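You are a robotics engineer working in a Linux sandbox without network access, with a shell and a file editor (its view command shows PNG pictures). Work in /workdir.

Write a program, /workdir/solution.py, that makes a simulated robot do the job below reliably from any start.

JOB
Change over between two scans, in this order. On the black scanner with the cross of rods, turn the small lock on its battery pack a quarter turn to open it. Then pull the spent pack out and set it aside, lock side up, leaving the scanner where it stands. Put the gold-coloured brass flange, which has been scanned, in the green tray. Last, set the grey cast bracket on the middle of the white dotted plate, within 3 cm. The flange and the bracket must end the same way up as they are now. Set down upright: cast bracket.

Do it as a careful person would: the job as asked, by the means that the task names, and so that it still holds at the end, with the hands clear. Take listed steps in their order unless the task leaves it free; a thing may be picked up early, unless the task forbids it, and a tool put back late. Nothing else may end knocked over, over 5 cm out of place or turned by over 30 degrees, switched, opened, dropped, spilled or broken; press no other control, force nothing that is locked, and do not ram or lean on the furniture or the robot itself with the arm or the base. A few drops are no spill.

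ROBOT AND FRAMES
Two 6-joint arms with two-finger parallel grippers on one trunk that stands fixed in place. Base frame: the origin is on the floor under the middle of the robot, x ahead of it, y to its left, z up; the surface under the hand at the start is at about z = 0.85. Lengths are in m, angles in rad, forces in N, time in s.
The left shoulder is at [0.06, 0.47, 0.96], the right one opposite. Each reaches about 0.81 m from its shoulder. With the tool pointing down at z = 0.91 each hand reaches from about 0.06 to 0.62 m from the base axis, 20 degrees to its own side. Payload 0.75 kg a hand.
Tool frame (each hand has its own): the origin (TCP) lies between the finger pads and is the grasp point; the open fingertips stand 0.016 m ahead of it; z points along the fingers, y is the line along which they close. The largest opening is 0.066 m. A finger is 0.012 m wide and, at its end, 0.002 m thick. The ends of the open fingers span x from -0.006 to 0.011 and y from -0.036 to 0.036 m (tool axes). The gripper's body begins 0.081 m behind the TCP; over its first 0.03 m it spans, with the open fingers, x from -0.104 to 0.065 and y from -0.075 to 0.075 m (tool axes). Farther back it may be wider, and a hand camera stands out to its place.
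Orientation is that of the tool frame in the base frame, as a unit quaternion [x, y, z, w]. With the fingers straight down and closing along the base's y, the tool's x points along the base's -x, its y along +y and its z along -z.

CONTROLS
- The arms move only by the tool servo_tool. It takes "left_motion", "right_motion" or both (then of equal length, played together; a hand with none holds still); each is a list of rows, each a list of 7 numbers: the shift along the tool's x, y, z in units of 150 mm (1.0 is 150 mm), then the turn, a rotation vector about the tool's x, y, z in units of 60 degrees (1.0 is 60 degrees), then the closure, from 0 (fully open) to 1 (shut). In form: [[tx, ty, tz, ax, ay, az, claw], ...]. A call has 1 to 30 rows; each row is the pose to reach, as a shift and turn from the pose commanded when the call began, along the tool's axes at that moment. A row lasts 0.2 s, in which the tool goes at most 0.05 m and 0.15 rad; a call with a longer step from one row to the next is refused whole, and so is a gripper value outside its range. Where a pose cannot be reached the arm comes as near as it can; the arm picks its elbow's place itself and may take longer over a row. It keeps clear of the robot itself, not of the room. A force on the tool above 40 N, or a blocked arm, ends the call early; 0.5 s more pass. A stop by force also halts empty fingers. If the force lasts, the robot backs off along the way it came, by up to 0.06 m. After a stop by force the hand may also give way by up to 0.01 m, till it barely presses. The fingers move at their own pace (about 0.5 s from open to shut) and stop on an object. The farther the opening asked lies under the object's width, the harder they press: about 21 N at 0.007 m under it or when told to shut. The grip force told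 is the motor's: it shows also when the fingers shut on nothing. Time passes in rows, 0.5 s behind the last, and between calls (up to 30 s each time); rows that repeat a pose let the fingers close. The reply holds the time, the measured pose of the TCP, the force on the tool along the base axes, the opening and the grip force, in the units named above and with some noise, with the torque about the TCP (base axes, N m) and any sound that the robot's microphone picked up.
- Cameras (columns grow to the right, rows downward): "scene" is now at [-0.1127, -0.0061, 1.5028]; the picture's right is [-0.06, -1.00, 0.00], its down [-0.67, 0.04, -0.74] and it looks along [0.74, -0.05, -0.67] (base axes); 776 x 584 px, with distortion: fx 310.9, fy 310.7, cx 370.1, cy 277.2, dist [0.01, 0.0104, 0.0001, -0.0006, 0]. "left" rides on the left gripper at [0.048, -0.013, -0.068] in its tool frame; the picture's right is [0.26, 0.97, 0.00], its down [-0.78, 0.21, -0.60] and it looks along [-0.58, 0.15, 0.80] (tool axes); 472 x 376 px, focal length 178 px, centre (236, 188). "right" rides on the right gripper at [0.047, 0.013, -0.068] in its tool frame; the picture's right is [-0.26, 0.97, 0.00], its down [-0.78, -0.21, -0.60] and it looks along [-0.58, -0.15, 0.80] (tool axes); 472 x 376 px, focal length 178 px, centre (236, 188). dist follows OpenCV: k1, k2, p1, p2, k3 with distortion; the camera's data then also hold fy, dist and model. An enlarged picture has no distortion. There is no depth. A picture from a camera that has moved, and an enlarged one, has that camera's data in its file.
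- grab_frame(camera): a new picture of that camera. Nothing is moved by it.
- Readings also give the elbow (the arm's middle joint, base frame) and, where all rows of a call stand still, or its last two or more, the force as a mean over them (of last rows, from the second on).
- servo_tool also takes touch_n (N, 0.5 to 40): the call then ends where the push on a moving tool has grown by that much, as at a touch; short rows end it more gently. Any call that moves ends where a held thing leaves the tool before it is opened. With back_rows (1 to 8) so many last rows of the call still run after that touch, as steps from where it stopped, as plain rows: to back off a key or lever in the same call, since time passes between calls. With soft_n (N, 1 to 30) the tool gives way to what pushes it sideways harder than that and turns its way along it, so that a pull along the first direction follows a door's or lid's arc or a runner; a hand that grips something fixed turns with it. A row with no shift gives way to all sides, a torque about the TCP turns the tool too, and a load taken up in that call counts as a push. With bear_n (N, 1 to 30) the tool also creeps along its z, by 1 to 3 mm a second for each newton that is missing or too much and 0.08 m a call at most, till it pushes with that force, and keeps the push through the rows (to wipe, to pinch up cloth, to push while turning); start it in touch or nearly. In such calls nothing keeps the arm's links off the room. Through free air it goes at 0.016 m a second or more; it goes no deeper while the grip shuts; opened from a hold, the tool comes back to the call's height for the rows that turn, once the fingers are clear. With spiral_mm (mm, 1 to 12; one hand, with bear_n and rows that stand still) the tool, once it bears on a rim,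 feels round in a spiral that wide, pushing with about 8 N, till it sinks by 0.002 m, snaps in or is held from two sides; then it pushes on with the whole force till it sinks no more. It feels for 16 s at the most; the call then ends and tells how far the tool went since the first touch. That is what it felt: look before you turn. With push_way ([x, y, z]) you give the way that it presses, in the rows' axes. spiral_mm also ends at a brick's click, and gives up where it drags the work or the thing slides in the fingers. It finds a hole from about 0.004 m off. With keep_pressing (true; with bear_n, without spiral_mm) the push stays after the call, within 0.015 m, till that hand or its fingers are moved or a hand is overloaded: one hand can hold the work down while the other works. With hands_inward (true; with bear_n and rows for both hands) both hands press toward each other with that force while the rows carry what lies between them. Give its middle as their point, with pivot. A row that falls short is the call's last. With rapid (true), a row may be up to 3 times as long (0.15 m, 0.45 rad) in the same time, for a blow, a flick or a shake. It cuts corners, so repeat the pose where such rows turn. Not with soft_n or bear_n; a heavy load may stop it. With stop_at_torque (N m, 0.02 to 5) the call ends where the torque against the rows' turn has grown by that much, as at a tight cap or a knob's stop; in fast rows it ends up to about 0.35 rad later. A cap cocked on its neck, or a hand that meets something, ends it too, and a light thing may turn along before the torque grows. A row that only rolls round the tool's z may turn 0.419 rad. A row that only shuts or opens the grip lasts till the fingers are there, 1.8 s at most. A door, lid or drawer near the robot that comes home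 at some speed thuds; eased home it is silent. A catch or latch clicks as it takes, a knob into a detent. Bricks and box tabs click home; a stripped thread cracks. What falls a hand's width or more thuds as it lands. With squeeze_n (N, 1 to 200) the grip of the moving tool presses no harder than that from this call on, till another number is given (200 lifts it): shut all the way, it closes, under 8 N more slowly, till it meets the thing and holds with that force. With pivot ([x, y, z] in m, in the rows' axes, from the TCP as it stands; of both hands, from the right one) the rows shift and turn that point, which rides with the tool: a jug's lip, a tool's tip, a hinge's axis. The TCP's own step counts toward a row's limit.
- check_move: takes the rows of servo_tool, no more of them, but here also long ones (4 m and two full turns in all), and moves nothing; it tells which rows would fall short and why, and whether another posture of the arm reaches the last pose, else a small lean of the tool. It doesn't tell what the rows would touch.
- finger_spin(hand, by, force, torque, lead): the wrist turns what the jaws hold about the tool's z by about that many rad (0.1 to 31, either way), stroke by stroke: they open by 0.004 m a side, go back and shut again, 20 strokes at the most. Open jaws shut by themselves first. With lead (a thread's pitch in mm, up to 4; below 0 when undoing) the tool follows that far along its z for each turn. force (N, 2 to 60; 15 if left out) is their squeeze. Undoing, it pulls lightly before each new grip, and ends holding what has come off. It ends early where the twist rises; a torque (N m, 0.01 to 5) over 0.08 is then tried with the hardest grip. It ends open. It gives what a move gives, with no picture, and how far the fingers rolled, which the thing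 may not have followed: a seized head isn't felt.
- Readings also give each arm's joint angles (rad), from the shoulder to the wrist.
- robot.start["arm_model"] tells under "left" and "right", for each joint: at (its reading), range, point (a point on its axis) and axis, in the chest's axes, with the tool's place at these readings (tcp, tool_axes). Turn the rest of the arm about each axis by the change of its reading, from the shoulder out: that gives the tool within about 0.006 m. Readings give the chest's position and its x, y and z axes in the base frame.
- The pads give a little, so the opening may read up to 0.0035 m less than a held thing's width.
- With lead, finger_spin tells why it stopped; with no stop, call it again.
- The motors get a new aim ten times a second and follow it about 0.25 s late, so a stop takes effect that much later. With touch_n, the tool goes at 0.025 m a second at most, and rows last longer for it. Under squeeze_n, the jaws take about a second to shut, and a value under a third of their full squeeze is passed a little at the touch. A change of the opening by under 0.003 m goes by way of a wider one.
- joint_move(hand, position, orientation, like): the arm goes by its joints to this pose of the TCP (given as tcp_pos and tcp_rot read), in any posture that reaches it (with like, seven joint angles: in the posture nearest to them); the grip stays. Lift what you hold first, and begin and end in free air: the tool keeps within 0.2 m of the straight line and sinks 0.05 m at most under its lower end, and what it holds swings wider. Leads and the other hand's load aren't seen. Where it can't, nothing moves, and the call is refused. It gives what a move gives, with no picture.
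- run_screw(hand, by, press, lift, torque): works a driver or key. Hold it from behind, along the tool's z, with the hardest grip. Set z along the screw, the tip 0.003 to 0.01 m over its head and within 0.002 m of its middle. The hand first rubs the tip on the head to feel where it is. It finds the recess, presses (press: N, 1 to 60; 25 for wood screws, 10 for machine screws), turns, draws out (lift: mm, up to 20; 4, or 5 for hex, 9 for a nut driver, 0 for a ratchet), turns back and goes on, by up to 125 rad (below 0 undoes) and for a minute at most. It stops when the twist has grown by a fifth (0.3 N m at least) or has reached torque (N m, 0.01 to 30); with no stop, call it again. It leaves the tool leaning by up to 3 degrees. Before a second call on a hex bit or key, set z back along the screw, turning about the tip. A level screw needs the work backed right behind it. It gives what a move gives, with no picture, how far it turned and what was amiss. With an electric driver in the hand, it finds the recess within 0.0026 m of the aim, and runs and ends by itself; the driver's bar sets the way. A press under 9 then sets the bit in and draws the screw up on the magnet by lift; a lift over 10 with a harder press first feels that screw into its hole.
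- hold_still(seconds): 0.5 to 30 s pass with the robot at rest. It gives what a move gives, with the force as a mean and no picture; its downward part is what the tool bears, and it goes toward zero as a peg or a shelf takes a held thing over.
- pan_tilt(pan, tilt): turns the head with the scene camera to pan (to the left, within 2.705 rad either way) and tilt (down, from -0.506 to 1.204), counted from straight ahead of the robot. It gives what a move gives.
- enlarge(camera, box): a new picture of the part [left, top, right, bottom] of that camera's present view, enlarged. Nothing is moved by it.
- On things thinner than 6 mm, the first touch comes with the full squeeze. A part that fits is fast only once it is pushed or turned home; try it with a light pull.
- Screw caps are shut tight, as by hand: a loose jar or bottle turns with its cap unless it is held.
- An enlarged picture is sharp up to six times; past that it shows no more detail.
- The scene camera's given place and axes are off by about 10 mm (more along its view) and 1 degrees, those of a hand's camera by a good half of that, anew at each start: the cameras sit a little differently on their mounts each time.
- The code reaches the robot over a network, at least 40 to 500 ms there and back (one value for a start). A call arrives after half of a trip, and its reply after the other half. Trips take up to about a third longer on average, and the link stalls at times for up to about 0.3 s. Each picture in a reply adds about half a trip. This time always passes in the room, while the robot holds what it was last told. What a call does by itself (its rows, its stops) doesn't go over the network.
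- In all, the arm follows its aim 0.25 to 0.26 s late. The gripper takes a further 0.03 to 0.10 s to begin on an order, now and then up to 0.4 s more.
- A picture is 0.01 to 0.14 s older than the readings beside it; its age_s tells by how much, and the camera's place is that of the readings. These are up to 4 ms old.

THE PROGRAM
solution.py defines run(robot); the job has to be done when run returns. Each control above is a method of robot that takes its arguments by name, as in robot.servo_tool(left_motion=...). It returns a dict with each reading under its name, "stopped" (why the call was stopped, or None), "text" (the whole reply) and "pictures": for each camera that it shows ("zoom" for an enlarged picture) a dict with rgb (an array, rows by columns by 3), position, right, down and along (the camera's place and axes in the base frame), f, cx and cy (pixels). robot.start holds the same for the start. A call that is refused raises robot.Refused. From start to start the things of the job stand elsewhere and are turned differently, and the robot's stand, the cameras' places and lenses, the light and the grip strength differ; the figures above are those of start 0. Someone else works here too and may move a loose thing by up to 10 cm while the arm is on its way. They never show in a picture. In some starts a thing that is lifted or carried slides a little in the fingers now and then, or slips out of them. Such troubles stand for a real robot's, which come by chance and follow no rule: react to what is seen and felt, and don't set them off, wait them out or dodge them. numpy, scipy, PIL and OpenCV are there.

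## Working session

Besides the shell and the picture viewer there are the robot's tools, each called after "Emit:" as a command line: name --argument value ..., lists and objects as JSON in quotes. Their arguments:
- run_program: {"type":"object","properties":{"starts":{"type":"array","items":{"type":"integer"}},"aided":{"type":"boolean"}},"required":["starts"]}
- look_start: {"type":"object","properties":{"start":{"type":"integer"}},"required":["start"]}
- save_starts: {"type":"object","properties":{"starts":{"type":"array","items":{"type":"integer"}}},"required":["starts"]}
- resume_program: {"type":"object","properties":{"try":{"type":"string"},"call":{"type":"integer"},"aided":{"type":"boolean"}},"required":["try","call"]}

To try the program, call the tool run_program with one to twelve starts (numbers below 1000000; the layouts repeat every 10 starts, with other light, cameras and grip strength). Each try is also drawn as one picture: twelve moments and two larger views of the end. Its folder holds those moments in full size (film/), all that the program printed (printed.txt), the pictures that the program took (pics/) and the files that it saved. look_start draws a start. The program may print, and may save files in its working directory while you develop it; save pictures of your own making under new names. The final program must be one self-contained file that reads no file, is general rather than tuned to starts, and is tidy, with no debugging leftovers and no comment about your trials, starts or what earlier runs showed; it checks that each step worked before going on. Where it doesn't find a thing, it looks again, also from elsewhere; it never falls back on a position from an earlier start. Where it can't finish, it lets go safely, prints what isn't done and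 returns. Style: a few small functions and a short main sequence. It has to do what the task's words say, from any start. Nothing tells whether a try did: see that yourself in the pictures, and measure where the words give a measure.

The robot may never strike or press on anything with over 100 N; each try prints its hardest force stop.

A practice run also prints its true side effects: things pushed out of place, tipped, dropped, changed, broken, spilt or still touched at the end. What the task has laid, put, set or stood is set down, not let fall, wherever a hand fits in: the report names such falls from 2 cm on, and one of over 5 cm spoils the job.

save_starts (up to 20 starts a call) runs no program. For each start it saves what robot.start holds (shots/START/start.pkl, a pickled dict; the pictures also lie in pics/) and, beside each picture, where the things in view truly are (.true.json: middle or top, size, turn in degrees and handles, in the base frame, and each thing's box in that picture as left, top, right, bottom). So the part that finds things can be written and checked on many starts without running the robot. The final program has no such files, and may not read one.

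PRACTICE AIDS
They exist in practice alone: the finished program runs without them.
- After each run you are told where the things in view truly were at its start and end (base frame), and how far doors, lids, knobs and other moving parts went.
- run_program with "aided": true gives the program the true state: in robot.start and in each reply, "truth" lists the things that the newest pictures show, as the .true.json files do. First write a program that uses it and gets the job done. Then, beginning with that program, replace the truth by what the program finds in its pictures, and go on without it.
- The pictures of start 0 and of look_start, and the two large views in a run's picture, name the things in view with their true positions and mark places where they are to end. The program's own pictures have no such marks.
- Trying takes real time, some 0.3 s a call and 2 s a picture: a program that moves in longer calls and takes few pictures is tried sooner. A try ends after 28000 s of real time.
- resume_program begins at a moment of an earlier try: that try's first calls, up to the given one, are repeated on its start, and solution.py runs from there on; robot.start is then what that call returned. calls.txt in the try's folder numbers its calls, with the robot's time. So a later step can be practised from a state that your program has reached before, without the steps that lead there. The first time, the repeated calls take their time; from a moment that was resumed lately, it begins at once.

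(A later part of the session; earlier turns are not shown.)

```bash
cd /workdir && cat src/d_vision.py src/e_things.py
```

```text
# ---------------------------------------------------------------- pictures

class View:
    """A picture without distortion, with its camera's place."""

    def __init__(self, picture, mount=None):
        self.rgb, self.f = picture["rgb"], picture["f"]
        self.centre = np.array([picture["cx"], picture["cy"]]) - 0.5
        self.size = np.array(self.rgb.shape[1::-1])
        axes = np.array([picture["right"], picture["down"], picture["along"]])
        self.camera = Pose(np.array(picture["position"]), Rot.from_matrix(axes.T))
        if mount:
            self.camera = self.camera.times(mount)
        self.grey = np.sqrt(self.rgb.mean(2, dtype=np.float32) / 255)
        self.slope = [ndimage.gaussian_filter(self.grey, 1.0, order=order) for order in ((0, 1), (1, 0))]

    def project(self, points):
        local = (points - self.camera.pos) @ self.camera.rot.as_matrix()
        return local[..., :2] / local[..., 2:].clip(1e-3) * self.f + self.centre

    def on_level(self, point, z):
        """Where the line of sight through the point meets a level plane."""
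        sight = point - self.camera.pos
        return point + sight * (z - point[2]) / sight[2]

    def inside(self, pixels):
        return ((pixels > 2) & (pixels < self.size - 3)).all(-1)

    def outline(self, shape, pose):
        """The shape's visible edge points, their pixels and the unit vectors across the edges."""
        index = shape.seen_from(pose.local(self.camera.pos))
        pixels = self.project(pose.at(shape.points[index]))
        way = self.project(pose.at(shape.points[index] + 1e-4 * shape.ways[index])) - pixels
        return index, pixels, way[:, ::-1] * [1, -1] / (length(way)[:, None] + 1e-9)

    def edge_maps(self, slack):
        """For 16 directions, signed and unsigned: how well an edge shows within slack pixels."""
        gx, gy = self.slope
        size = np.hypot(gx, gy) + 1e-6
        kernel = np.ones((2 * slack + 1,) * 2, np.uint8)
        maps = [cv2.dilate(size / (size + 0.008) * ((gx * np.cos(a) + gy * np.sin(a)) / size).clip(0) ** 8, kernel)
                for a in np.arange(16, dtype=np.float32) * np.pi / 8]
        return np.array(maps + [np.maximum(maps[k], maps[k - 8]) for k in range(16)])

    def nearest_edges(self, pixels, across, marked, reach):
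        """How far across each model edge the picture's edge lies, and how clear it is (0 to 1)."""
        steps = np.arange(-reach - 1, reach + 1.01, 0.5)
        where = (pixels[:, None] + steps[:, None] * across[:, None]).T[::-1]
        gx, gy = (ndimage.map_coordinates(g, where, order=1).T for g in self.slope)
        rise = gx * across[:, :1] + gy * across[:, 1:]
        rise = np.where(marked[:, None], rise, abs(rise))
        rise *= rise ** 2 / (gx ** 2 + gy ** 2 + 1e-12)
        left, mid, right = rise[:, :-4], rise[:, 2:-2], rise[:, 4:]
        clear = np.where((mid >= rise[:, 1:-3]) & (mid >= rise[:, 3:-1]), mid.clip(0), 0)
        clear /= clear + np.where(marked, 0.02, 0.008)[:, None]
        best = np.arange(len(pixels)), (clear * np.exp(-0.5 * (steps[2:-2] / reach) ** 2)).argmax(1)
        between = (right - left) / (2 * (2 * mid - left - right).clip(1e-6))
        return steps[2:-2][best[1]] + between[best].clip(-0.5, 0.5), clear[best]


def search(shape, view, spots, rots, slack, anchor=(0, 0, 0), keep=4):
    """The likeliest poses that put the shape's anchor point on one of the spots."""
    maps, found = view.edge_maps(slack), []
    tiles = np.unique(np.floor(spots[:, :2] / (0.2 * length(spots[0] - view.camera.pos))), axis=0, return_inverse=True)[1].ravel()
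    for tile, rot in itertools.product(set(tiles), rots):
        places = spots[tiles == tile] - rot.apply(anchor)
        index, _, across = view.outline(shape, Pose(places.mean(0), rot))
        layer = np.round(np.arctan2(across[:, 1], across[:, 0]) * 8 / np.pi).astype(int) % 16 + 16 * ~shape.marked[index]
        for every, kept in ((len(index) // 40 + 1, 30), (1, 1)):
            pixels = view.project(places[:, None] + rot.apply(shape.points)[index[::every]])
            u, v = np.round(pixels).clip(0, view.size - 1).astype(int).transpose(2, 0, 1)
            scores = (maps[layer[::every], v, u] * view.inside(pixels)).sum(1) / max(len(index), 1)
            places = places[np.argsort(-scores)[:kept]]
        found.append((scores.max(), Pose(places[0], rot)))
    best = []
    for _, pose in sorted(found, key=lambda item: -item[0]):
        if all(length(pose.pos - p.pos) > 0.008 or (pose.rot * p.rot.inv()).magnitude() > 0.3 for p in best):
            best.append(pose)
        if len(best) == keep:
            break
    return best


def refine(shape, views, guess, doubt, reaches=(5, 4, 3, 2, 2, 2)):
    """Fits the pose to the edges; doubt is the guess's spread (x, y, z, then turns). Gives (match, pose)."""
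    def moved(x):
        return Pose(guess.pos + x[:3] * doubt[:3], Rot.from_rotvec(x[3:] * doubt[3:]) * guess.rot)

    doubt, x, match = np.array(doubt), np.zeros(6), 0.0
    for reach in reaches:
        poses, rows = [moved(x + step) for step in np.vstack([np.zeros(6), 0.01 * np.eye(6)])], []
        for view in views:
            index, pixels, across = view.outline(shape, poses[0])
            use = view.inside(pixels)
            if use.any():
                index, pixels, across = index[use], pixels[use], across[use]
                rates = [((view.project(p.at(shape.points[index])) - pixels) * across).sum(1) / 0.01 for p in poses[1:]]
                rows.append(np.column_stack([*rates, *view.nearest_edges(pixels, across, shape.marked[index], reach)]))
        if sum(map(len, rows)) < 8:
            return 0.0, guess
        rates, off, clear = np.split(np.vstack(rows), [6, 7], axis=1)
        step = np.zeros((6, 1))
        for scale in (reach, reach / 2, reach / 3):
            weighted = rates * clear ** 2 / (1 + ((off - rates @ step) / scale) ** 2)
            step = np.linalg.solve(weighted.T @ rates + 2 * np.eye(6), weighted.T @ off - 2 * x[:, None])
        x += step.ravel()
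        match = np.mean(clear * np.exp(-0.5 * ((off - rates @ step) / 1.2) ** 2))
    return match, moved(x)



def best_fit(shape, views, guesses, doubt):
    return max((refine(shape, views, guess, doubt) for guess in guesses), key=lambda fit: fit[0], default=(0.0, None))


def enlarged(robot, camera, whole, point, focal, mount):
    """A closer picture round the point, with about this focal length."""
    half = whole.size / np.clip(focal / whole.f, 1.05, 6) / 2
    middle = np.clip(whole.project(point), half, whole.size - half)
    reply = robot.enlarge(camera=camera, box=[int(v) for v in (*(middle - half), *(middle + half))])
    return View(reply["pictures"]["zoom"], mount)


# ---------------------------------------------------------------- the things

def tinted(low, high):
    def mask(view):
        hued = cv2.inRange(cv2.cvtColor(view.rgb, cv2.COLOR_RGB2HSV), (low, 80, 25), (high, 255, 255))
        return ndimage.maximum_filter(ndimage.minimum_filter(hued, 3), int(0.08 * view.f)) > 0
    return mask


def white_on_dark(view):
    size = int(0.014 * view.f)
    ground = cv2.morphologyEx(view.grey, cv2.MORPH_OPEN, np.ones((size, size)))
    return (view.grey - ground > 0.15) & (cv2.blur(view.grey, (3 * size,) * 2) < 0.72)


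def near_edges(view):
    return cv2.blur(np.hypot(*view.slope), (int(0.04 * view.f),) * 2) > 0.005


class Thing:
    """level: its origin's height over the bench; hint: marks the pixels that may show its anchor point;
    yaws: the turns to try; boxes: the room it takes; holds: (cost, point, heading of the hand, width) for gripping it;
    falls: how it may lie after a slip; detail: its edges from close by."""

    def __init__(self, name, edges, level, anchor, hint, yaws, boxes, holds=(), falls=(), detail=None):
        self.name, self.edges, self.hint, self.detail = name, edges, hint, detail or edges
        self.level, self.anchor, self.boxes = level * MM, np.array(anchor) * MM, np.array(boxes) * MM
        self.upright = [turn(yaw * DEG) for yaw in yaws]
        self.fallen = [rot * fall for rot in self.upright for fall in falls]
        self.holds = [(cost, np.array(point) * MM, heading * DEG, width * MM) for cost, point, heading, width in holds]


def tipped(by, count):
    return [Rot.from_rotvec(turn(k * 2 * np.pi / count).apply([0, by * DEG, 0])) for k in range(count)]


SCANNER = Thing("scanner", SCANNER_EDGES, 137, (0, 17, 0), white_on_dark, range(0, 360, 5),
                [[(-87, 87), (-120, 40), (-137, -25)], [(-10, 10), (-113, -93), (-25, 43)]], detail=SCANNER_DETAIL)
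PACK = Thing("battery pack", PACK_EDGES, 30, (0, 11, -15), near_edges, range(0, 360, 10), [[(-19, 19), (-15, 36), (-30, 12)]],
             [(cost, (0, y, -11), heading, width) for cost, y, heading, width in
              ((1, 11, 0, 50), (1, 11, 180, 50), (0, 11, -90, 36), (0, 11, 90, 36), (0.5, 18, 90, 36), (2, 24, 90, 36))], tipped(90, 4))
FLANGE = Thing("flange", FLANGE_EDGES, 0, (0, 0, 20), tinted(12, 32), range(0, 60, 15), [[(-40, 40), (-40, 40), (0, 40)]],
               [(0, (0, 0, 29), heading, 40) for heading in range(0, 360, 20)], tipped(16, 6) + tipped(34, 12))
BRACKET = Thing("bracket", BRACKET_EDGES, 0, (10, 0, 20), near_edges, range(0, 360, 10), [[(-45, 45), (-30, 30), (0, 64)]],
                [(0, (13, 0, 27), 0, 8)], tipped(17, 4))
PLATE = Thing("plate", PLATE_EDGES, 0, (0, 0, 16), near_edges, range(0, 180, 6), [[(-65, 65), (-50, 50), (0, 16)]])
TRAY = Thing("tray", TRAY_EDGES, 0, (0, 0, 30), tinted(42, 85), range(0, 180, 4),
             [[(-110, 110), (-80, 80), (0, 4)]] + [[xs, (-80, 80), (0, 43)] for xs in ((-110, -106), (106, 110))]
             + [[(-110, 110), ys, (0, 43)] for ys in ((-80, -76), (76, 80))])


class Head:
    """The scene camera."""

    def __init__(self, robot):
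        self.robot, self.mount, self.pan, self.whole = robot, Pose(np.zeros(3), Rot.identity()), None, None

    def face(self, pan):
        if pan != self.pan:
            self.robot.pan_tilt(pan=pan, tilt=0.7)
            self.robot.hold_still(seconds=0.5)
            self.pan, self.whole = pan, View(self.robot.grab_frame(camera="scene")["pictures"]["scene"])

    def view(self, point, focal):
        return enlarged(self.robot, "scene", self.whole, point, focal, self.mount)

    @staticmethod
    def fit(thing, view, guess):
        tilt = 5 * DEG if thing.fallen else DEG
        return refine(thing.edges, [view], guess, [10 * MM, 10 * MM, 8 * MM, tilt, tilt, 4 * DEG], (7, 5, 4, 3, 2, 2))

    def check(self, thing, guess):
        """(match, pose) from a close picture of the place where the thing seems to be; a fallen one must show better."""
        view = self.view(guess.at(thing.anchor), 1100 if thing is TRAY else 1700)
        match, pose = self.fit(thing, view, guess)
        log("  head", thing.name, match, pose.pos / MM, pose.yaw / DEG, "tilt", np.arccos(pose.axis[2]) / DEG)
        dump("head_" + thing.name, [view], [(thing.edges, pose)])
        if not thing.fallen:  # standing on the bench tells its distance better than its size does
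            anchor = pose.at(thing.anchor)
            pose = pose.shifted(view.on_level(anchor, BENCH + thing.level + thing.anchor[2]) - anchor)
        return (match, Pose(pose.pos, turn(pose.yaw))) if pose.axis[2] > np.cos(8 * DEG) else (match - 0.1, pose)

    def candidates(self, thing, centre, half, rots):
        """(match, pose) for what may be the thing, level with the centre and within half of it."""
        centre = centre + UP * thing.anchor[2]
        view, spots = self.view(centre, 850), lattice(centre, (half, half, 0), 3.5 * MM)
        spots = spots[view.inside(view.project(spots))]
        u, v = view.project(spots).round().astype(int).T
        spots = spots[ndimage.binary_dilation(thing.hint(view))[v, u]]
        guesses = search(thing.edges, view, spots, rots, 3, thing.anchor, keep=6) if len(spots) else []
        return [self.fit(thing, view, guess) for guess in guesses]

    def find(self, thing, centres, half, rots, last=None):
        """The thing's pose, or None if it doesn't show. Less of it need show where it was last."""
        match, pose = self.check(thing, last) if last else (0.0, None)
        if match > 0.55:
            return pose
        fits = [(match + 0.1 * bool(last and length((pose.pos - last.pos)[:2]) < 0.015), pose)]
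        rough = [fit for centre in centres for fit in self.candidates(thing, centre, half, rots)]
        for match, pose in sorted(rough, key=lambda fit: -fit[0])[:3]:
            if match > 0.33 and max(fit[0] for fit in fits) < 0.6:
                fits.append(self.check(thing, pose))
        match, pose = max(fits, key=lambda fit: fit[0])
        return pose if match > 0.46 else None

    def agree(self, seen, exact):
        """Corrects the camera's aim by a point that a hand has measured."""
        camera = self.whole.camera.times(self.mount)
        seen, exact = (camera.local(point) / length(camera.local(point)) for point in (seen, exact))
        self.mount = Pose(self.mount.pos, self.mount.rot * Rot.from_rotvec(np.cross(seen, exact)))
        log("  head mount", self.mount.rot.as_rotvec() / DEG)
```

```bash
cd /workdir && cat src/f_arm.py src/g_plan.py
```

```text
# ---------------------------------------------------------------- arms

UPPER, FORE, HAND = 0.306, 0.300, 0.200             # link lengths
REACH, OPEN = 0.592, 0.066                          # shoulder to wrist, finger gap
HIGH = BENCH + 0.24                                 # the hands travel above everything on the bench
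FRICTION = np.array([1.5, 13, 4, 1, 3, 1]) * 1e-3   # how far each joint trails its command
LIMITS = np.array([3, 3, 3, 2.9, 2.08, 2.98])       # how far each joint is turned at most
STRETCHED = 0.95                                    # the elbow's bend below which friction reads as a great force
QUARTER = Rot.from_euler("y", 90 * DEG)


def pointing(heading, tilt):
    """Fingers tilted from straight down toward the heading, with the hand camera on the low side."""
    return Rot.from_euler("ZY", [heading, np.pi - tilt])


class Arm:
    """One arm; its commands allow for the sag and the friction of its joints."""

    def __init__(self, robot, side):
        self.robot, self.side = robot, side
        self.shoulder = np.array([0.06, 0.47 if side == "left" else -0.47, 0.96])
        self.read(robot.start)
        self.command, self.claw, self.held = self.pose, 0.0, 0.0
        self.lead, self.heading = np.zeros(6), np.zeros(6)
        self.mount, self.lean = None, turn(0)

    def read(self, reply):
        self.pose = Pose(np.array(reply[self.side + "_tcp_pos"]), Rot.from_quat(reply[self.side + "_tcp_rot"]))
        self.gap = reply[self.side + "_finger_gap"]
        self.last = reply  # debug

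    def wrist(self, pose):
        return pose.pos - HAND * pose.axis - self.shoulder

    def joints(self, pose):
        wrist = self.wrist(pose)
        bend = np.arccos(min((wrist @ wrist - UPPER ** 2 - FORE ** 2) / (2 * UPPER * FORE), 0.9999))
        dip = -np.arctan2(wrist[2], length(wrist[:2])) - np.arctan2(FORE * np.sin(bend), UPPER + FORE * np.cos(bend))
        hand = Rot.from_euler("ZY", [bearing(wrist), dip + bend]).inv() * pose.rot * QUARTER.inv()
        return np.r_[bearing(wrist), dip, bend, hand.as_euler("XYX")]

    def tool(self, q):
        upper, fore = Rot.from_euler("ZY", q[:2]), Rot.from_euler("ZY", [q[0], q[1] + q[2]])
        rot = fore * Rot.from_euler("XYX", q[3:]) * QUARTER
        return Pose(self.shoulder + upper.apply([UPPER, 0, 0]) + fore.apply([FORE, 0, 0]) + rot.apply([0, 0, HAND]), rot)

    def within_reach(self, pose):
        """The pose, drawn back toward the shoulder if it is too far."""
        wrist = self.wrist(pose)
        return pose.shifted(wrist * [1, 1, 0] * min(0, np.sqrt(REACH ** 2 - wrist[2] ** 2) / length(wrist[:2]) - 1))

    def play(self, poses):
        """Commands the poses one after the other. Tells whether it ended early."""
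        for first in range(0, len(poses), 30):
            part = poses[first:first + 30]
            rows = [[*(self.command.local(p.pos) / 0.15), *((self.command.rot.inv() * p.rot).as_rotvec() / (60 * DEG)), self.claw] for p in part]
            reply = self.robot.servo_tool(**{self.side + "_motion": np.array(rows).tolist()})
            self.read(reply)
            short = "out of reach" in reply["text"] or length(part[-1].pos - self.pose.pos) > 0.07
            stop = reply["stopped"] or short
            self.command = self.pose if stop else part[-1]
            if stop: log("STOP", str(stop)[:90], reply[self.side + "_wrist_force"], self.gap / MM, self.pose.pos / MM, self.joints(self.pose)[2])
            if self.gap < 0.7 * self.held:
                self.held = 0.0
                raise Slipped
            if stop:
                return stop

    def drive(self, changes, pace):
        """Turns the joints by one change after the other; a pace of 1 is about 0.2 m/s."""
        aim, heading, poses = self.joints(self.command), self.heading, []
        steps = [(self.joints(self.pose) + self.lead - aim, 1.0)]
        for change in changes:
            moving, before = abs(change) > 0.002, heading
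            heading = np.where(moving, np.sign(change), heading * (change != 0))
            if aim[2] + sum(step[2] for step, _ in steps) < STRETCHED + 0.1 and moving[1] != moving[2]:
                heading[1:3] = np.where(moving[1:3], 1, 0.4) * heading[1:3][moving[1:3]]
            steps += [((heading - before) * FRICTION, 1.0), (change, pace)]
        for step, speed in steps:
            probe = [self.tool(aim + step * k / 4) for k in range(5)]
            size = max(max(length(a.pos - b.pos) / 0.04, (a.rot * b.rot.inv()).magnitude() / 0.13) for a, b in zip(probe, probe[1:]))
            count = int(np.ceil(4 * size / speed - 0.01))
            poses += [self.tool(aim + step * (k + 1) / count) for k in range(count)]
            aim = aim + step
        stop = self.play(poses + [self.tool(aim)])
        if not stop:
            self.lead, self.heading = wrap(aim - self.joints(self.pose)), heading
        return stop

    def stairs(self, start, end):
        """Joint angles on the way to the end. Near full stretch the shoulder and the elbow take turns where they
        turn against each other, the one that lifts first: together their friction would pass for a push."""
        way, points = [], np.linspace(start, end, 2 + int(abs(end - start)[1] / 0.035))
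        if np.prod((end - start)[1:3]) < 0 and abs(end - start)[1:3].min() > 0.002:
                if min(a[2], b[2]) < STRETCHED:
                    corner, rot = self.tool(np.r_[(a[0] + b[0]) / 2, np.minimum(a, b)[1:]]), self.tool((a + b) / 2).rot
                    way += [a, self.joints(Pose(corner.at(-HAND * UP) + rot.apply(HAND * UP), rot)), b]
        return [q for q, before in zip(way + [end], [start] + way) if (q != before).any()]

    def move(self, *targets, pace=1.0):
        """Goes through the targets. Friction can pass for a push, so one stop isn't the end."""
        path = np.array([self.joints(target) for target in targets]).clip(-LIMITS, LIMITS)
        for _ in range(3):
            way = [self.joints(self.pose)]
            for end in path:
                way += self.stairs(way[-1], end)
            stop = self.drive(np.diff(way, axis=0), pace)
            if not stop:
                return
            path, pace = path[length(path - self.joints(self.pose)).argmin():], pace / 2
        raise Failed(f"the {self.side} arm is held up")

    def settle(self, target, within=2 * MM, pace=0.5, tries=5):
        """Goes to the target; what is left is made up without the shoulder, which sticks the most."""
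        self.move(target, pace=pace)
        free = np.eye(6)[[0, 2, 4]]
        for _ in range(tries):
            q, miss = self.joints(self.pose), target.pos - self.pose.pos
            if length(miss) < within:
                break
            rates = np.column_stack([(self.tool(q + 1e-3 * joint).pos - self.tool(q).pos) / 1e-3 for joint in free])
            self.drive([np.linalg.solve(rates, miss) @ free if length(miss) < 8 * MM else self.joints(target) - q], pace)
        log("  settle", (self.pose.pos - target.pos) / MM, (self.pose.rot * target.rot.inv()).as_rotvec() / DEG)

    def travel(self, target):
        """Goes up, across and down to the target, unless that is close by."""
        close = length(target.pos - self.pose.pos) < 0.06 and (target.rot * self.pose.rot.inv()).magnitude() < 20 * DEG
        self.move(*(self.within_reach(p.shifted(UP * max(0, HIGH - p.pos[2]))) for p in (self.pose, target) if not close), target)

    def backed(self, pose, by):
        """A pose this much higher on the fingers' way in, which ends steeply."""
        return self.within_reach(pose.shifted(by * UP - by ** 2 / 0.08 * pose.axis * [1, 1, 0]))

    def stand(self, heading, out, tilt=0.0):
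        return Pose(self.shoulder + turn(heading).apply([out, 0, 0.17]), pointing(heading, tilt))

    def park(self):
        home = self.stand(-55 * DEG if self.side == "left" else 0.0, 0.15)
        if length(home.pos - self.pose.pos) > 0.03:
            self.travel(home)

    def open(self, gap=OPEN):
        self.claw, self.held = 1 - gap / OPEN, 0.0
        self.play([self.command] * 3)

    def shut(self):
        self.claw = 1.0
        for _ in range(2):
            if not self.play([self.command] * 3):
                break
        return self.gap

    def picture(self):
        return View(self.robot.grab_frame(camera=self.side)["pictures"][self.side], self.mount)

    def closer(self, whole, point, focal):
        return enlarged(self.robot, self.side, whole, point, focal, self.mount)

    def calibrate(self):
        """Finds how the hand camera sits on its mount, from where it shows the fingers."""
        shape, heading = fingers(self.gap), self.joints(self.pose)[0]
        for tilt in (60, 20, 85):
            self.move(self.stand(heading, 0.3, tilt * DEG))
            whole = self.picture()
            guesses = search(shape, whole, lattice(self.pose.pos, [0.015] * 3, 1.5 * MM), [self.pose.rot], 3)
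            views = [whole, self.closer(whole, self.pose.pos, 320)]
            match, seen = best_fit(shape, views, guesses, [6 * MM] * 3 + [0.6 * DEG] * 3)
            log("fingers", self.side, match)
            if match > 0.42:
                self.mount = whole.camera.inverse().times(self.pose).times(seen.inverse()).times(whole.camera)
                log("mount", self.side, self.mount.pos / MM, self.mount.rot.as_rotvec() / DEG)
                return
        raise Failed(f"the {self.side} hand camera doesn't show the fingers")

    def locate(self, thing, guess, half):
        """The thing's exact pose as this hand sees it within half of the guess, or None.
        A slight lean is the hand's own, which is not quite as it is read; a greater one is the thing's."""
        whole, hand = self.picture(), self.pose.pos
        guess = Pose(hand + self.lean.inv().apply(guess.pos - hand), self.lean.inv() * guess.rot)
        close = self.closer(whole, guess.at(thing.anchor), (420 if thing in (SCANNER, PACK) else 260) if half < 0.03 else 300)
        spots = lattice(guess.pos, (half, half, min(half, 0.02)), 2.5 * MM)
        spots = spots[close.inside(close.project(spots + guess.rot.apply(thing.anchor)))]
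        guesses = search(thing.detail, whole, spots, [turn(k * 4 * DEG) * guess.rot for k in range(-2, 3)], 2, keep=6) if len(spots) else []
        match, pose = best_fit(thing.detail, [whole, close], guesses, [8 * MM] * 3 + [3 * DEG] * 3)
        if pose: log("  hand", thing.name, match, pose.pos / MM, pose.yaw / DEG, "lean", np.cross(pose.axis, UP) / DEG, "off", (pose.pos - guess.pos) / MM)
        dump("hand_" + thing.name, [whole, close], [(thing.detail, pose)])
        if match > 0.45:
            if length(np.cross(self.lean.apply(pose.axis), UP)) < 8 * DEG:
                self.lean = Rot.from_rotvec(np.cross(pose.axis, UP))
            return Pose(hand + self.lean.apply(pose.pos - hand), self.lean * pose.rot)


# ---------------------------------------------------------------- planning

PAD = np.array([2, 0, 9]) * MM      # the part of the fingers that grips
HAND_POINTS = MM * np.vstack([lattice(centre, half, 14) for centre, half in (
    ((-1, 0, -22), (14, 45, 6)), ((-2, 0, -55), (22, 60, 14)), ((1, 0, -92), (32, 75, 16)),     # fingers and their rail
    ((53, 0, -77), (8, 22, 8)), ((-83, 0, -108), (24, 22, 20)))])                               # cameras


def clearance(points, room):
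    """How near the points come to the room's boxes; below zero inside one."""
    least = np.inf
    for pose, boxes in room:
        local = pose.local(points)[:, None]
        outside = np.maximum(boxes[..., 0] - local, local - boxes[..., 1])
        least = min(least, (length(outside.clip(0)) + outside.max(-1).clip(max=0)).min())
    return least


def strain(arm, pose, thing):
    """Grows as the arm nears its limits. It is kept well bent under the heavy flange, or friction passes for a push."""
    spare = (0.545 if thing is FLANGE else REACH) - length(arm.wrist(pose))
    if spare < 0:
        return np.inf
    q = arm.joints(pose)
    return (max(0, 0.05 - spare) / 0.025) ** 2 + 0.5 * q[3] ** 2 + 0.05 * q[5] ** 2 if (abs(q) < LIMITS - 0.1).all() else np.inf


def crowding(arm, pose, room):
    """Grows as the hand nears anything at this pose or just before it."""
    points = np.vstack([arm.backed(pose, by).at(HAND_POINTS) for by in (0, 0.03)])
    return (max(0, 0.025 - clearance(points, room)) / 0.008) ** 2


def cheapest(options, *extras):
    """Of (cost, option) pairs, the one that is cheapest with its extra costs, which are slow to work out."""
    best = np.inf, None
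    for cost, option in sorted(options, key=lambda pair: pair[0]):
        for extra in extras:
            cost += extra(option) if cost < best[0] else 0
        best = (cost, option) if cost < best[0] else best
    return best


def pinch(scanner, axis, side, angle):
    """The hand along the axis with its fingertips on the lock's wing, which stands at this angle."""
    across = side * np.cross(axis, turn(scanner.yaw + angle).apply([1, 0, 0]))
    across /= length(across)
    rot = Rot.from_matrix(np.column_stack([np.cross(across, axis), across, axis]))
    height = 3 * MM + abs(rot.apply(np.diag([4, 3, 0]) * MM)[:2, 2]).sum()
    return Pose(scanner.pos + UP * height + axis * [2 * MM, 2 * MM, 0] - rot.apply([2.5 * MM, 0, 16 * MM]), rot)


def plan_pinch(arm, scanner, room):
    """The (axis, side) for turning the lock by a roll of the hand; the wrist rather keeps right, away from the monitor."""
    def poses(option):
        return [pinch(scanner, *option, angle * DEG) for angle in (0, 45, 95)]

    options = []
    for aside, tilt, side in itertools.product(range(-20, 40, 10), range(0, 54, 2), (1, -1)):
        option = pointing(bearing(scanner.pos - arm.shoulder) + aside * DEG, tilt * DEG).apply(UP), side
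        wraps = np.ptp([arm.joints(pose)[5] for pose in poses(option)]) > np.pi
        options.append((np.inf if wraps else (tilt / 20) ** 2 + max(0, 1 - aside / 10) + max(strain(arm, pose, SCANNER) for pose in poses(option)), option))
    cost, option = cheapest(options, lambda option: max(crowding(arm, pose, room) for pose in poses(option)))
    log("plan pinch", cost, option and (np.arccos(-option[0][2]) / DEG, bearing(option[0]) / DEG, option[1]), option and [clearance(p.at(HAND_POINTS), room) / MM for p in poses(option)])
    if option is None:
        raise Failed("the lock is out of reach")
    return option


def grips(thing):
    """(cost, hand in the thing's frame, width) for all ways to grip it; the bracket is gripped clear of its wall."""
    for (cost, point, heading, width), tilt in itertools.product(thing.holds, range(18 if thing is BRACKET else 0, 62, 3)):
        for roll in (0, np.pi) if thing is BRACKET else (0,):
            rot = pointing(heading, tilt * DEG) * turn(roll)
            yield cost + (tilt / 25) ** 2 + roll / 4, Pose(point - rot.apply(PAD), rot), width


def plan_put(arm, thing, grip, goals, room, *extras):
    """(cost, hand) for setting a thing, gripped like this, upright on the best of the (cost, origin, headroom) goals."""
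    heading, options = bearing(grip.rot.apply([-0.01, 0, 1])), []
    for (cost, origin, headroom), aside in itertools.product(goals, (-40, -20, 0, 20, 40)):
        if length(origin - arm.shoulder) < REACH + 0.8 * HAND:
            put = Pose(origin, turn(bearing(origin - arm.shoulder) + aside * DEG - heading)).times(grip)
            options.append((cost + strain(arm, put.shifted(UP * headroom), thing), put))
    return cheapest(options, lambda put: crowding(arm, put, room), *extras)


def plan_grip(arms, thing, pose, goals, room):
    """The (arm, hand in the thing's frame, width) that suits both taking the thing and setting it down."""
    def putting(option):
        arm, grip, _ = option
        alike = arm, *grip.local(np.outer([0, 1], UP)).round(3).ravel()
        if alike not in costs:
            costs[alike] = plan_put(arm, thing, grip, goals, room)[0]
        return costs[alike]

    costs = {}
    options = [(cost + strain(arm, pose.times(grip).shifted(UP * 0.01), thing), (arm, grip, width)) for arm in arms for cost, grip, width in grips(thing)]
    cost, option = cheapest(options, lambda option: crowding(option[0], pose.times(option[1]), room), putting)
    log("plan grip", thing.name, cost, option and (option[0].side, np.arccos(-option[1].axis[2]) / DEG, bearing(pose.times(option[1]).axis) / DEG, option[2] / MM, clearance(pose.times(option[1]).at(HAND_POINTS), room) / MM, length(option[0].wrist(pose.times(option[1]))) / MM))
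    if option is None:
        raise Failed(f"the {thing.name} is out of reach")
    return option


def route(arm, put, load, room):
    """The lowest way from here to above put on which the hand and its load (points, tool frame) stay clear, or None."""
    start = arm.pose
    about = (arm.joints(put) - arm.joints(start)) @ [1, 0, 0, 0, 0, -1]
    twist = about + wrap((put.rot * start.rot.inv()).as_rotvec()[2] - about)
    tip = (turn(-twist) * put.rot * start.rot.inv()).as_rotvec()
    parts = np.linspace(0, 1, 2 + int(max(length(put.pos - start.pos) / 0.03, abs(twist) / 0.25, length(tip) / 0.25)))
    margin = min(0.014, clearance(start.at(load) + 0.03 * UP, room))
    for top in max(start.pos[2], put.pos[2] + 0.02) + np.arange(0, 0.1, 0.01):
        way = [arm.within_reach(Pose(np.r_[(start.pos + part * (put.pos - start.pos))[:2], top],
                                     turn(part * twist) * Rot.from_rotvec(part * tip) * start.rot)) for part in parts]
        if all(clearance(pose.at(load), room) >= margin and clearance(pose.at(HAND_POINTS), room) > 0.003 for pose in way):
            smooth = abs(np.diff([arm.joints(pose) for pose in way], axis=0)).max() < 1
            return way if smooth and length((way[-1].pos - put.pos)[:2]) < 0.008 else None


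def plan_carry(arm, thing, grip, goals, room):
    """Where the hand is to set down the thing that it holds, and its way there: the lower, the better."""
    def climb(put):
        way = route(arm, put, load, room)
        return 30 * (way[0].pos[2] - arm.pose.pos[2]) if way else np.inf

    load = grip.local(lattice(thing.boxes[0].mean(1), np.ptp(thing.boxes[0], axis=1) / 2, 0.014))
    cost, put = plan_put(arm, thing, grip, goals, room, climb)
    if put is None:
        raise Failed(f"there is no clear way for the {thing.name}")
    log("carry", thing.name, cost, put.times(grip.inverse()).pos / MM, "rise", (route(arm, put, load, room)[0].pos[2] - put.pos[2]) / MM, "clear", clearance(put.at(HAND_POINTS), room) / MM)
    return put, route(arm, put, load, room)
```

```bash
cd /workdir && cat src/h_steps.py; cat dev/dbg.py dev/test_rec.py dev/off.py dev/t1.py
```

```text
# ---------------------------------------------------------------- the job

class Cell:
    """The robot, and where it last saw each thing."""

    def __init__(self, robot):
        self.head, self.left, self.right = Head(robot), Arm(robot, "left"), Arm(robot, "right")
        self.places = {}

    def glance(self, thing):
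        """Looks round the thing's last place and on the bench under it; gives None if it doesn't show there."""
        last, level = self.places.get(thing), BENCH + thing.level + 5 * MM
        centres = last and [np.r_[last.pos[:2], level]] + ([last.pos] if last.pos[2] > level + 0.04 else [])
        pose = last and self.head.find(thing, centres, 0.14, thing.upright, last)
        if pose:
            self.places[thing] = pose
        return pose

    def find(self, thing):
        """Where the thing is now: if need be, with the arms out of the way and the head turned."""
        pose, rots = self.glance(thing), thing.upright + thing.fallen * (thing in self.places)
        for pan in (0.1, -0.15, 0.3):
            if not pose:
                self.left.park()
                self.right.park()
                self.head.face(pan)
                pose = self.head.find(thing, [(0.52, 0.25, BENCH), (0.5, -0.22, BENCH)] + UP * (thing.level + 5 * MM), 0.27, rots)
        if not pose:
            raise Failed(f"the {thing.name} is not to be seen on the bench")
        self.places[thing] = pose
        return pose

    def room(self, without=None):
        """What a hand must keep clear of: the things, the bench, and the monitor's side of the scanner."""
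        left = self.places[SCANNER].pos[1] + 0.14
        fixed = np.array([[(0.2, 1), (-1, 1), (0, BENCH)], [(0.3, 1), (left, 1), (0, 2)], [(0.2, 0.38), (left - 0.32, 1), (0, BENCH + 0.05)]])
        return [(pose, thing.boxes) for thing, pose in self.places.items() if thing is not without] + [(Pose(np.zeros(3), turn(0)), fixed)]

    def free_spots(self, thing, near):
        """Goals on the bare bench, the cheaper the nearer to this point."""
        room, radius = self.room(thing), 0.015 + abs(thing.boxes[0, :2]).max()
        body = lattice(UP * 0.014, (radius, radius, 0.008), 0.011)
        body = body[length(body[:, :2]) < radius + 0.003]
        spots = [spot for spot in lattice([0.52, 0.05, BENCH], (0.12, 0.4, 0), 0.02) if clearance(spot + body, room) > 0.001]
        return [(20 * length((spot - near)[:2]), spot + UP * thing.level, 0.02) for spot in spots]


def approach(cell, thing, plan):
    """Brings a hand close over the thing, following it if it is moved. plan(pose) gives the arm and its pose on the
    thing (in the thing's frame) and may give more. Gives the thing's exact pose and that plan."""
    pose = cell.find(thing)
    for _ in range(5):
        arm, grip, *_ = plan(pose)
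        (cell.left if arm is cell.right else cell.right).park()
        arm.travel(arm.backed(pose.times(grip), 0.075))
        seen = cell.glance(thing)
        if seen and length(seen.pos - pose.pos) > 0.025:
            pose = seen
            continue
        pose = arm.locate(thing, seen or pose, 0.055)
        if pose:
            if seen and thing is not PACK:
                cell.head.agree(seen.at(thing.anchor), pose.at(thing.anchor))
            cell.places[thing] = pose
            chosen = plan(pose)
            if chosen[0] is not arm:
                continue
            arm.travel(arm.backed(pose.times(chosen[1]), 0.065))
            arm.settle(arm.backed(pose.times(chosen[1]), 0.032), within=4 * MM)
            pose = arm.locate(thing, pose, 0.008)
        if pose:
            cell.places[thing] = pose
            return pose, chosen
        arm.park()
        pose = cell.find(thing)
    raise Failed(f"the hand camera doesn't find the {thing.name}")


def lock_angle(arm, scanner):
    """How far the lock's wing is turned from shut."""
    whole = arm.picture()
    close = arm.closer(whole, scanner.pos, 560)
    _, pack = refine(SCANNER.detail, [whole, close], Pose(arm.pose.pos + arm.lean.inv().apply(scanner.pos - arm.pose.pos), arm.lean.inv() * scanner.rot), [4 * MM] * 3 + [3 * DEG] * 3)
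    guesses = search(WING_EDGES, close, pack.pos[None], [pack.rot * turn(angle * DEG) for angle in range(-6, 100, 3)], 2)
    match, wing = best_fit(WING_EDGES, [close], guesses, [0.6 * MM] * 3 + [DEG, DEG, 5 * DEG])
    log("  wing", match, wrap(wing.yaw - pack.yaw) / DEG)
    dump("wing", [close], [(WING_EDGES, wing), (SCANNER.detail, pack)])
    return wrap(wing.yaw - pack.yaw)


def open_lock(cell):
    arm = cell.left

    def plan(scanner):
        option = plan_pinch(arm, scanner, cell.room())
        return arm, scanner.inverse().times(pinch(scanner, *option, 0)), option

    for enough in np.array([87, 87, 84, 80, 80]) * DEG:
        scanner, (_, _, option) = approach(cell, SCANNER, plan)
        angle = lock_angle(arm, scanner)
        if angle > enough:
            return
        poses = [pinch(scanner, *option, a) for a in np.linspace(angle, 94 * DEG, 7)]
        arm.move(arm.backed(poses[0], 0.028))
        arm.open(0.014 + 0.007 * abs(poses[0].rot.apply([0, 1, 0])[2]))
        arm.settle(poses[0].shifted(-0.013 * poses[0].axis), within=1.5 * MM)
        arm.settle(poses[0], within=3 * MM, pace=0.2, tries=1)
        state(arm, "down")
        if 0.001 < arm.shut() < 0.011:
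            state(arm, "shut")
            arm.move(*(pose.shifted(-0.005 * UP) for pose in poses[1:]), pace=0.5)  # a light push keeps the scanner from turning along
        state(arm, "turned")
        arm.open(0.016)
        arm.move(arm.backed(arm.pose, 0.04), pace=0.5)
        arm.open()
        scanner = arm.locate(SCANNER, scanner, 0.012)
        if scanner and lock_angle(arm, scanner) > enough:
            cell.places[SCANNER] = scanner
            return
    raise Failed("the lock doesn't open")


def take(cell, thing, arms, goals):
    """Grips the thing and lifts it a little. Gives the arm, and its pose in the thing's frame."""
    seen_as = thing if thing in cell.places else SCANNER
    pose, (arm, grip, width) = approach(cell, seen_as, lambda pose: plan_grip(arms, thing, pose, goals(), cell.room(thing)))
    cell.places[thing], target = pose, pose.times(grip)
    arm.settle(arm.backed(target, 0.016), within=3 * MM)
    for higher in (0, 0.004, 0.008):
        arm.settle(target.shifted(UP * higher), within=3 * MM, pace=0.25, tries=2)
        arm.held, before = width, arm.pose
        if arm.shut() < width + 0.003:
            break
        log("  too wide", arm.gap / MM)
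        arm.open()
    else:
        raise Slipped
    state(arm, "gripped")
    gripped = arm.pose
    arm.move(*(arm.within_reach(gripped.shifted(UP * lift)) for lift in (0.01, 0.022)), pace=0.25)
    state(arm, "lifted")
    return arm, pose.inverse().times(Pose(before.pos, gripped.rot))


def carry(cell, arm, thing, grip, goals, onto):
    """Carries the held thing low to just over its goal, following that if it is moved. Gives where it is to stand."""
    for _ in range(3):
        put, way = plan_carry(arm, thing, grip, goals(), cell.room(thing))
        arm.settle(way[0], within=6 * MM, tries=1)
        arm.move(*way[1:], pace=0.6)
        log("  carried", (arm.pose.pos - way[-1].pos) / MM)
        known = cell.places.get(onto)
        if not onto or not cell.glance(onto) or length((cell.places[onto].pos - known.pos)[:2]) < 0.012:
            break
    arm.settle(put.shifted(UP * 0.012), within=4 * MM, pace=0.3, tries=2)
    return put.times(grip.inverse())


def set_down(arm):
    """Lowers the load till it goes no deeper, eases off, lets go and draws back."""
    start, lead = arm.pose, arm.lead
    for step in [0.02] + [0.011] * 16:
        height = arm.pose.pos[2]
        arm.move(start.shifted(UP * (height - step - start.pos[2])), pace=0.12)
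        log("  lowered", (arm.pose.pos - start.pos) / MM, arm.last[arm.side + "_wrist_force"])
        if arm.pose.pos[2] > height - 0.003:
            break
    arm.lead = lead
    arm.move(arm.pose.shifted(-0.004 * UP))
    arm.open()
    state(arm, "opened")
    arm.move(arm.backed(arm.pose, 0.03), arm.backed(arm.pose, 0.06), pace=0.5)


def bring(cell, thing, arms, goals, is_there, onto=None):
    """Takes the thing to one of its goals, again and again till it is seen to stand there."""
    for _ in range(7):
        try:
            arm, grip = take(cell, thing, arms, goals)
            cell.places[thing] = carry(cell, arm, thing, grip, goals, onto)
            set_down(arm)
        except Slipped:
            log("SLIPPED", thing.name)
            for arm in arms:
                arm.open()
                arm.park()
            continue
        pose = arm.locate(thing, cell.places[thing], 0.02)
        arm.park()
        pose = cell.places[thing] = pose or cell.find(thing)
        if onto:
            cell.find(onto)
        if pose.axis[2] > np.cos(5 * DEG) and is_there(pose):
            return
    raise Failed(f"the {thing.name} doesn't stay where it belongs")


def remove_pack(cell):
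    for thing in (TRAY, PLATE, FLANGE, BRACKET):
        cell.find(thing)
    seat = cell.places[SCANNER].pos
    bring(cell, PACK, [cell.left], lambda: [goal for goal in cell.free_spots(PACK, seat) if length((goal[1] - seat)[:2]) > 0.12],
          lambda pose: abs(pose.pos[2] - BENCH - PACK.level) < 0.015)


def stopovers(cell, thing):
    """Goals within reach of both hands, for when the true goal is too far for the one that holds the thing."""
    return [(cost + 12, *rest) for cost, *rest in cell.free_spots(thing, [0.45, 0, BENCH]) if cost < 3]


def move_flange(cell):
    def goals():
        offsets = lattice(UP * 0.004, (0.045, 0.016, 0), 0.016)
        return [(20 * abs(x) + 60 * abs(y), cell.places[TRAY].at([x, y, z]), 0.055) for x, y, z in offsets] + stopovers(cell, FLANGE)

    cell.find(TRAY)
    bring(cell, FLANGE, [cell.right, cell.left], goals, lambda pose: (abs(cell.places[TRAY].local(pose.pos)) < (0.08, 0.05, 0.025)).all(), TRAY)


def move_bracket(cell):
    def goals():
        return [(0, cell.places[PLATE].at(PLATE.anchor), 0.025)] + stopovers(cell, BRACKET)

    cell.find(PLATE)
    bring(cell, BRACKET, [cell.right], goals, lambda pose: length((pose.pos - cell.places[PLATE].pos)[:2]) < 0.018, PLATE)


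def get_ready(cell):
    """The left hand may begin beside the monitor or the cell's corner post, so it goes straight back and in before it swings."""
    back = cell.left.pose.shifted([min(0, 0.16 - cell.left.pose.pos[0]), 0, 0])
    cell.left.move(back, cell.left.stand(cell.left.joints(back)[0], 0.15), pace=0.7)
    for arm in (cell.left, cell.right):
        arm.park()
        arm.calibrate()


def clear_hands(cell, troubles):
    """Sets down what a hand still holds, and draws both hands back."""
    for arm in (cell.left, cell.right):
        with contextlib.suppress(Slipped, *troubles):
            if arm.held:
                set_down(arm)
        with contextlib.suppress(*troubles):
            arm.open()
            arm.park()


def run(robot):
    cell, troubles = Cell(robot), (Failed, robot.Refused)
    steps = [(get_ready, "getting ready"), (open_lock, "opening the lock"), (remove_pack, "setting the pack aside"),
             (move_flange, "putting the flange in the tray"), (move_bracket, "setting the bracket on the plate")]
    try:
        while steps:
            log("=====", steps[0][1], cell.left.last["t"], cell.right.last["t"])
            steps[0][0](cell)
            steps.pop(0)
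        print("The change-over is done.")
    except troubles as trouble:
        print(f"Stopped, as {trouble}. Not done: {', '.join(name for _, name in steps)}.")
        clear_hands(cell, troubles)

import pickle, builtins
np.set_printoptions(precision=1, suppress=True, linewidth=200)
_log=[]
def _r(x):
    if isinstance(x,(float,np.floating)): return round(float(x),2)
    if isinstance(x,(list,tuple)): return [_r(y) for y in x]
    return x
def log(*a):
    with open('log.txt','a') as f: builtins.print(*[_r(x) for x in a],file=f)
def finish(): pass
def state(a, tag=''):
    L=a.last; s=a.side
    log('  ',tag,'t',L['t'],'pos',a.pose.pos/MM,'F',L[s+'_wrist_force'],'gap',a.gap*1000,L[s+'_gripper_force'])
_n=[0]
def dump(tag, views, items, k=1.0):
    ims=[]
    for view in views:
        a=(255*(view.rgb[:,:,::-1]/255.)**0.7).astype(np.uint8).copy()
        for (sh,pose),col in zip(items,itertools.cycle([(0,0,255),(0,255,0),(255,0,255),(255,255,0),(0,255,255)])):
            if pose is None: continue
            for u in view.outline(sh,pose)[1]:
                if abs(u).max()<1e4: cv2.circle(a,(int(u[0]*16),int(u[1]*16)),10,col,-1,cv2.LINE_AA,4)
        ims.append(a)
    H=max(a.shape[0] for a in ims)
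    _n[0]+=1; log('    -> d%02d'%_n[0])
    cv2.imwrite('d%02d_%s.jpg'%(_n[0],tag.replace(' ','_')), np.hstack([cv2.copyMakeBorder(a,0,H-a.shape[0],0,0,0) for a in ims]))

def run(robot):
    cell = Cell(robot); cell.head.face(0.1)
    cell.left.calibrate()
    for thing in (TRAY, PLATE, FLANGE, BRACKET): cell.find(thing)
    S={(.586,.345):(.585,.346,56),(.589,.229):(.589,.229,36),(.614,.343):(.613,.343,82),(.617,.201):(.617,.201,102)}
    t=cell.places[TRAY].pos
    k=int(np.argmin([length(t[:2]-np.array(p)) for p in ((.5,.08),(.366,-.058),(.418,.056),(.375,.005))]))
    x,y,a=list(S.values())[k]
    cell.places[SCANNER]=cell.places[PACK]=Pose(np.array([x,y,.987]),turn(a*DEG))
    try: remove_pack(cell); print('ok')
    except Failed as e: print(e)
# offline planning harness
import glob, pickle, time
src = open('src/a_head.py').read() + "\ndef _r(x): return round(float(x),1) if isinstance(x,(float,np.floating)) else [_r(y) for y in x] if isinstance(x,(list,tuple)) else x\ndef log(*a): print(*map(_r,a))\ndef dump(*a): pass\ndef state(*a): pass\ndef finish(): pass\nnp.set_printoptions(precision=1, suppress=True, linewidth=200)\n" + ''.join(open(f).read() for f in sorted(glob.glob('src/[b-y]_*.py')))
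exec(src)
class R: start = pickle.load(open('shots/0/start.pkl','rb'))
LAY = {
0: ((.692,.276,-94),(.54,-.09),(.395,.114,167),(.376,-.219,174)),
1: ((.604,.372,-6),(.54,-.09),(.383,.128,9),(.33,-.141,-63)),
2: ((.614,.343,78),(.54,-.19),(.418,.056,5),(.365,-.224,61)),
3: ((.586,.345,49),(.54,-.09),(.503,.097,-177),(.374,-.142,-66)),
4: ((.589,.229,33),(.54,-.19),(.366,-.058,-97),(.356,-.239,-91)),
5: ((.617,.201,102),(.54,-.19),(.375,.005,-107),(.333,-.206,116)),
6: ((.669,.354,90),(.59,-.14),(.622,.075,143),(.448,-.246,148)),
7: ((.712,.226,95),(.54,-.29),(.525,-.045,-34),(.339,-.253,84)),
8: ((.576,.33,43),(.54,-.19),(.564,.017,-116),(.33,-.32,12)),
9: ((.622,.292,79),(.54,-.09),(.414,.144,41),(.425,-.195,-2))}
def mkcell(n):
    s,p,t,b = LAY[n]
    c = Cell(R)
    c.places = {SCANNER: Pose(np.array([s[0],s[1],BENCH+.137]),turn(s[2]*DEG)), PLATE: Pose(np.array([*p,BENCH]),turn(0)), FLANGE: Pose(np.array([*p,BENCH+.016]),turn(0)),
      TRAY: Pose(np.array([*t[:2],BENCH]),turn(t[2]*DEG)), BRACKET: Pose(np.array([*b[:2],BENCH]),turn(b[2]*DEG))}
    return c
def topview(c, pts=(), hands=()):
    S=520; im=np.full((int(.62*S),int(1.15*S),3),255,np.uint8)
    P=lambda p:(int((0.62-p[1])*S),int((0.85-p[0])*S))
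    for pose,boxes in c.room():
        for b in boxes:
            if b[2][1]==BENCH: continue
            q=[P(pose.at([x,y,0])) for x,y in ((b[0][0],b[1][0]),(b[0][1],b[1][0]),(b[0][1],b[1][1]),(b[0][0],b[1][1]))]
            cv2.polylines(im,[np.array(q)],True,(0,0,0),1)
    for p,col in pts: cv2.circle(im,P(p),2,col,-1)
    for h in hands:
        for p in h.at(HAND_POINTS): cv2.circle(im,P(p),0,(255,0,0),-1)
        cv2.circle(im,P(h.pos),4,(255,0,255),-1)
    cv2.rectangle(im,(0,0),im.shape[1::-1],(0,0,0))
    return im
def sheet(ims,cols=3):
    while len(ims)%cols: ims.append(np.zeros_like(ims[0]))
    cv2.imwrite('pics/m.png',np.vstack([np.hstack(ims[i:i+cols]) for i in range(0,len(ims),cols)]))
exec(open('dev/off.py').read())
ims=[]
class Rob:
    start=R.start
for n in range(10):
    print('---',n)
    c=mkcell(n); seat=c.places[SCANNER].pos; hands=[]
    t=time.time()
    plan_pinch(c.left,c.places[SCANNER],c.room())
    g=[x for x in c.free_spots(PACK, seat) if length((x[1]-seat)[:2])>0.12]
    def sim(thing,arms,pose,g):
        arm,grip,w=plan_grip(arms,thing,pose,g,c.room(thing)); room=c.room(thing)
        arm.pose=arm.within_reach(pose.times(grip).shifted(UP*0.018))
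        put,way=plan_carry(arm,thing,grip,g,room); k=0; cost=0
        c.places[thing]=put.times(grip.inverse()); hands.append(put)
        print('    put',k,round(cost,1),c.places[thing].pos/MM,'clear %.0f'%(clearance(put.at(HAND_POINTS),room)/MM),'d %.0f'%(max(length(arm.wrist(p)) for p in way)/MM),'rise %.0f'%((way[0].pos[2]-put.pos[2])/MM), 't %.1f'%(time.time()-t))
    sim(PACK,[c.left],c.places[SCANNER],g)
    for _ in range(2):
        g=[(20 * abs(x) + 60 * abs(y), c.places[TRAY].at([x, y, z]), 0.055) for x, y, z in lattice(UP * 0.004, (0.045, 0.016, 0), 0.016)] + stopovers(c, FLANGE)
        sim(FLANGE,[c.right,c.left],c.places[FLANGE],g)
        if (abs(c.places[TRAY].local(c.places[FLANGE].pos)) < (0.08, 0.05, 0.025)).all(): break
    sim(BRACKET,[c.right],c.places[BRACKET],[(0, c.places[PLATE].at(PLATE.anchor), 0.025)] + stopovers(c, BRACKET))
    ims.append(topview(c,[],hands))
sheet(ims)
```

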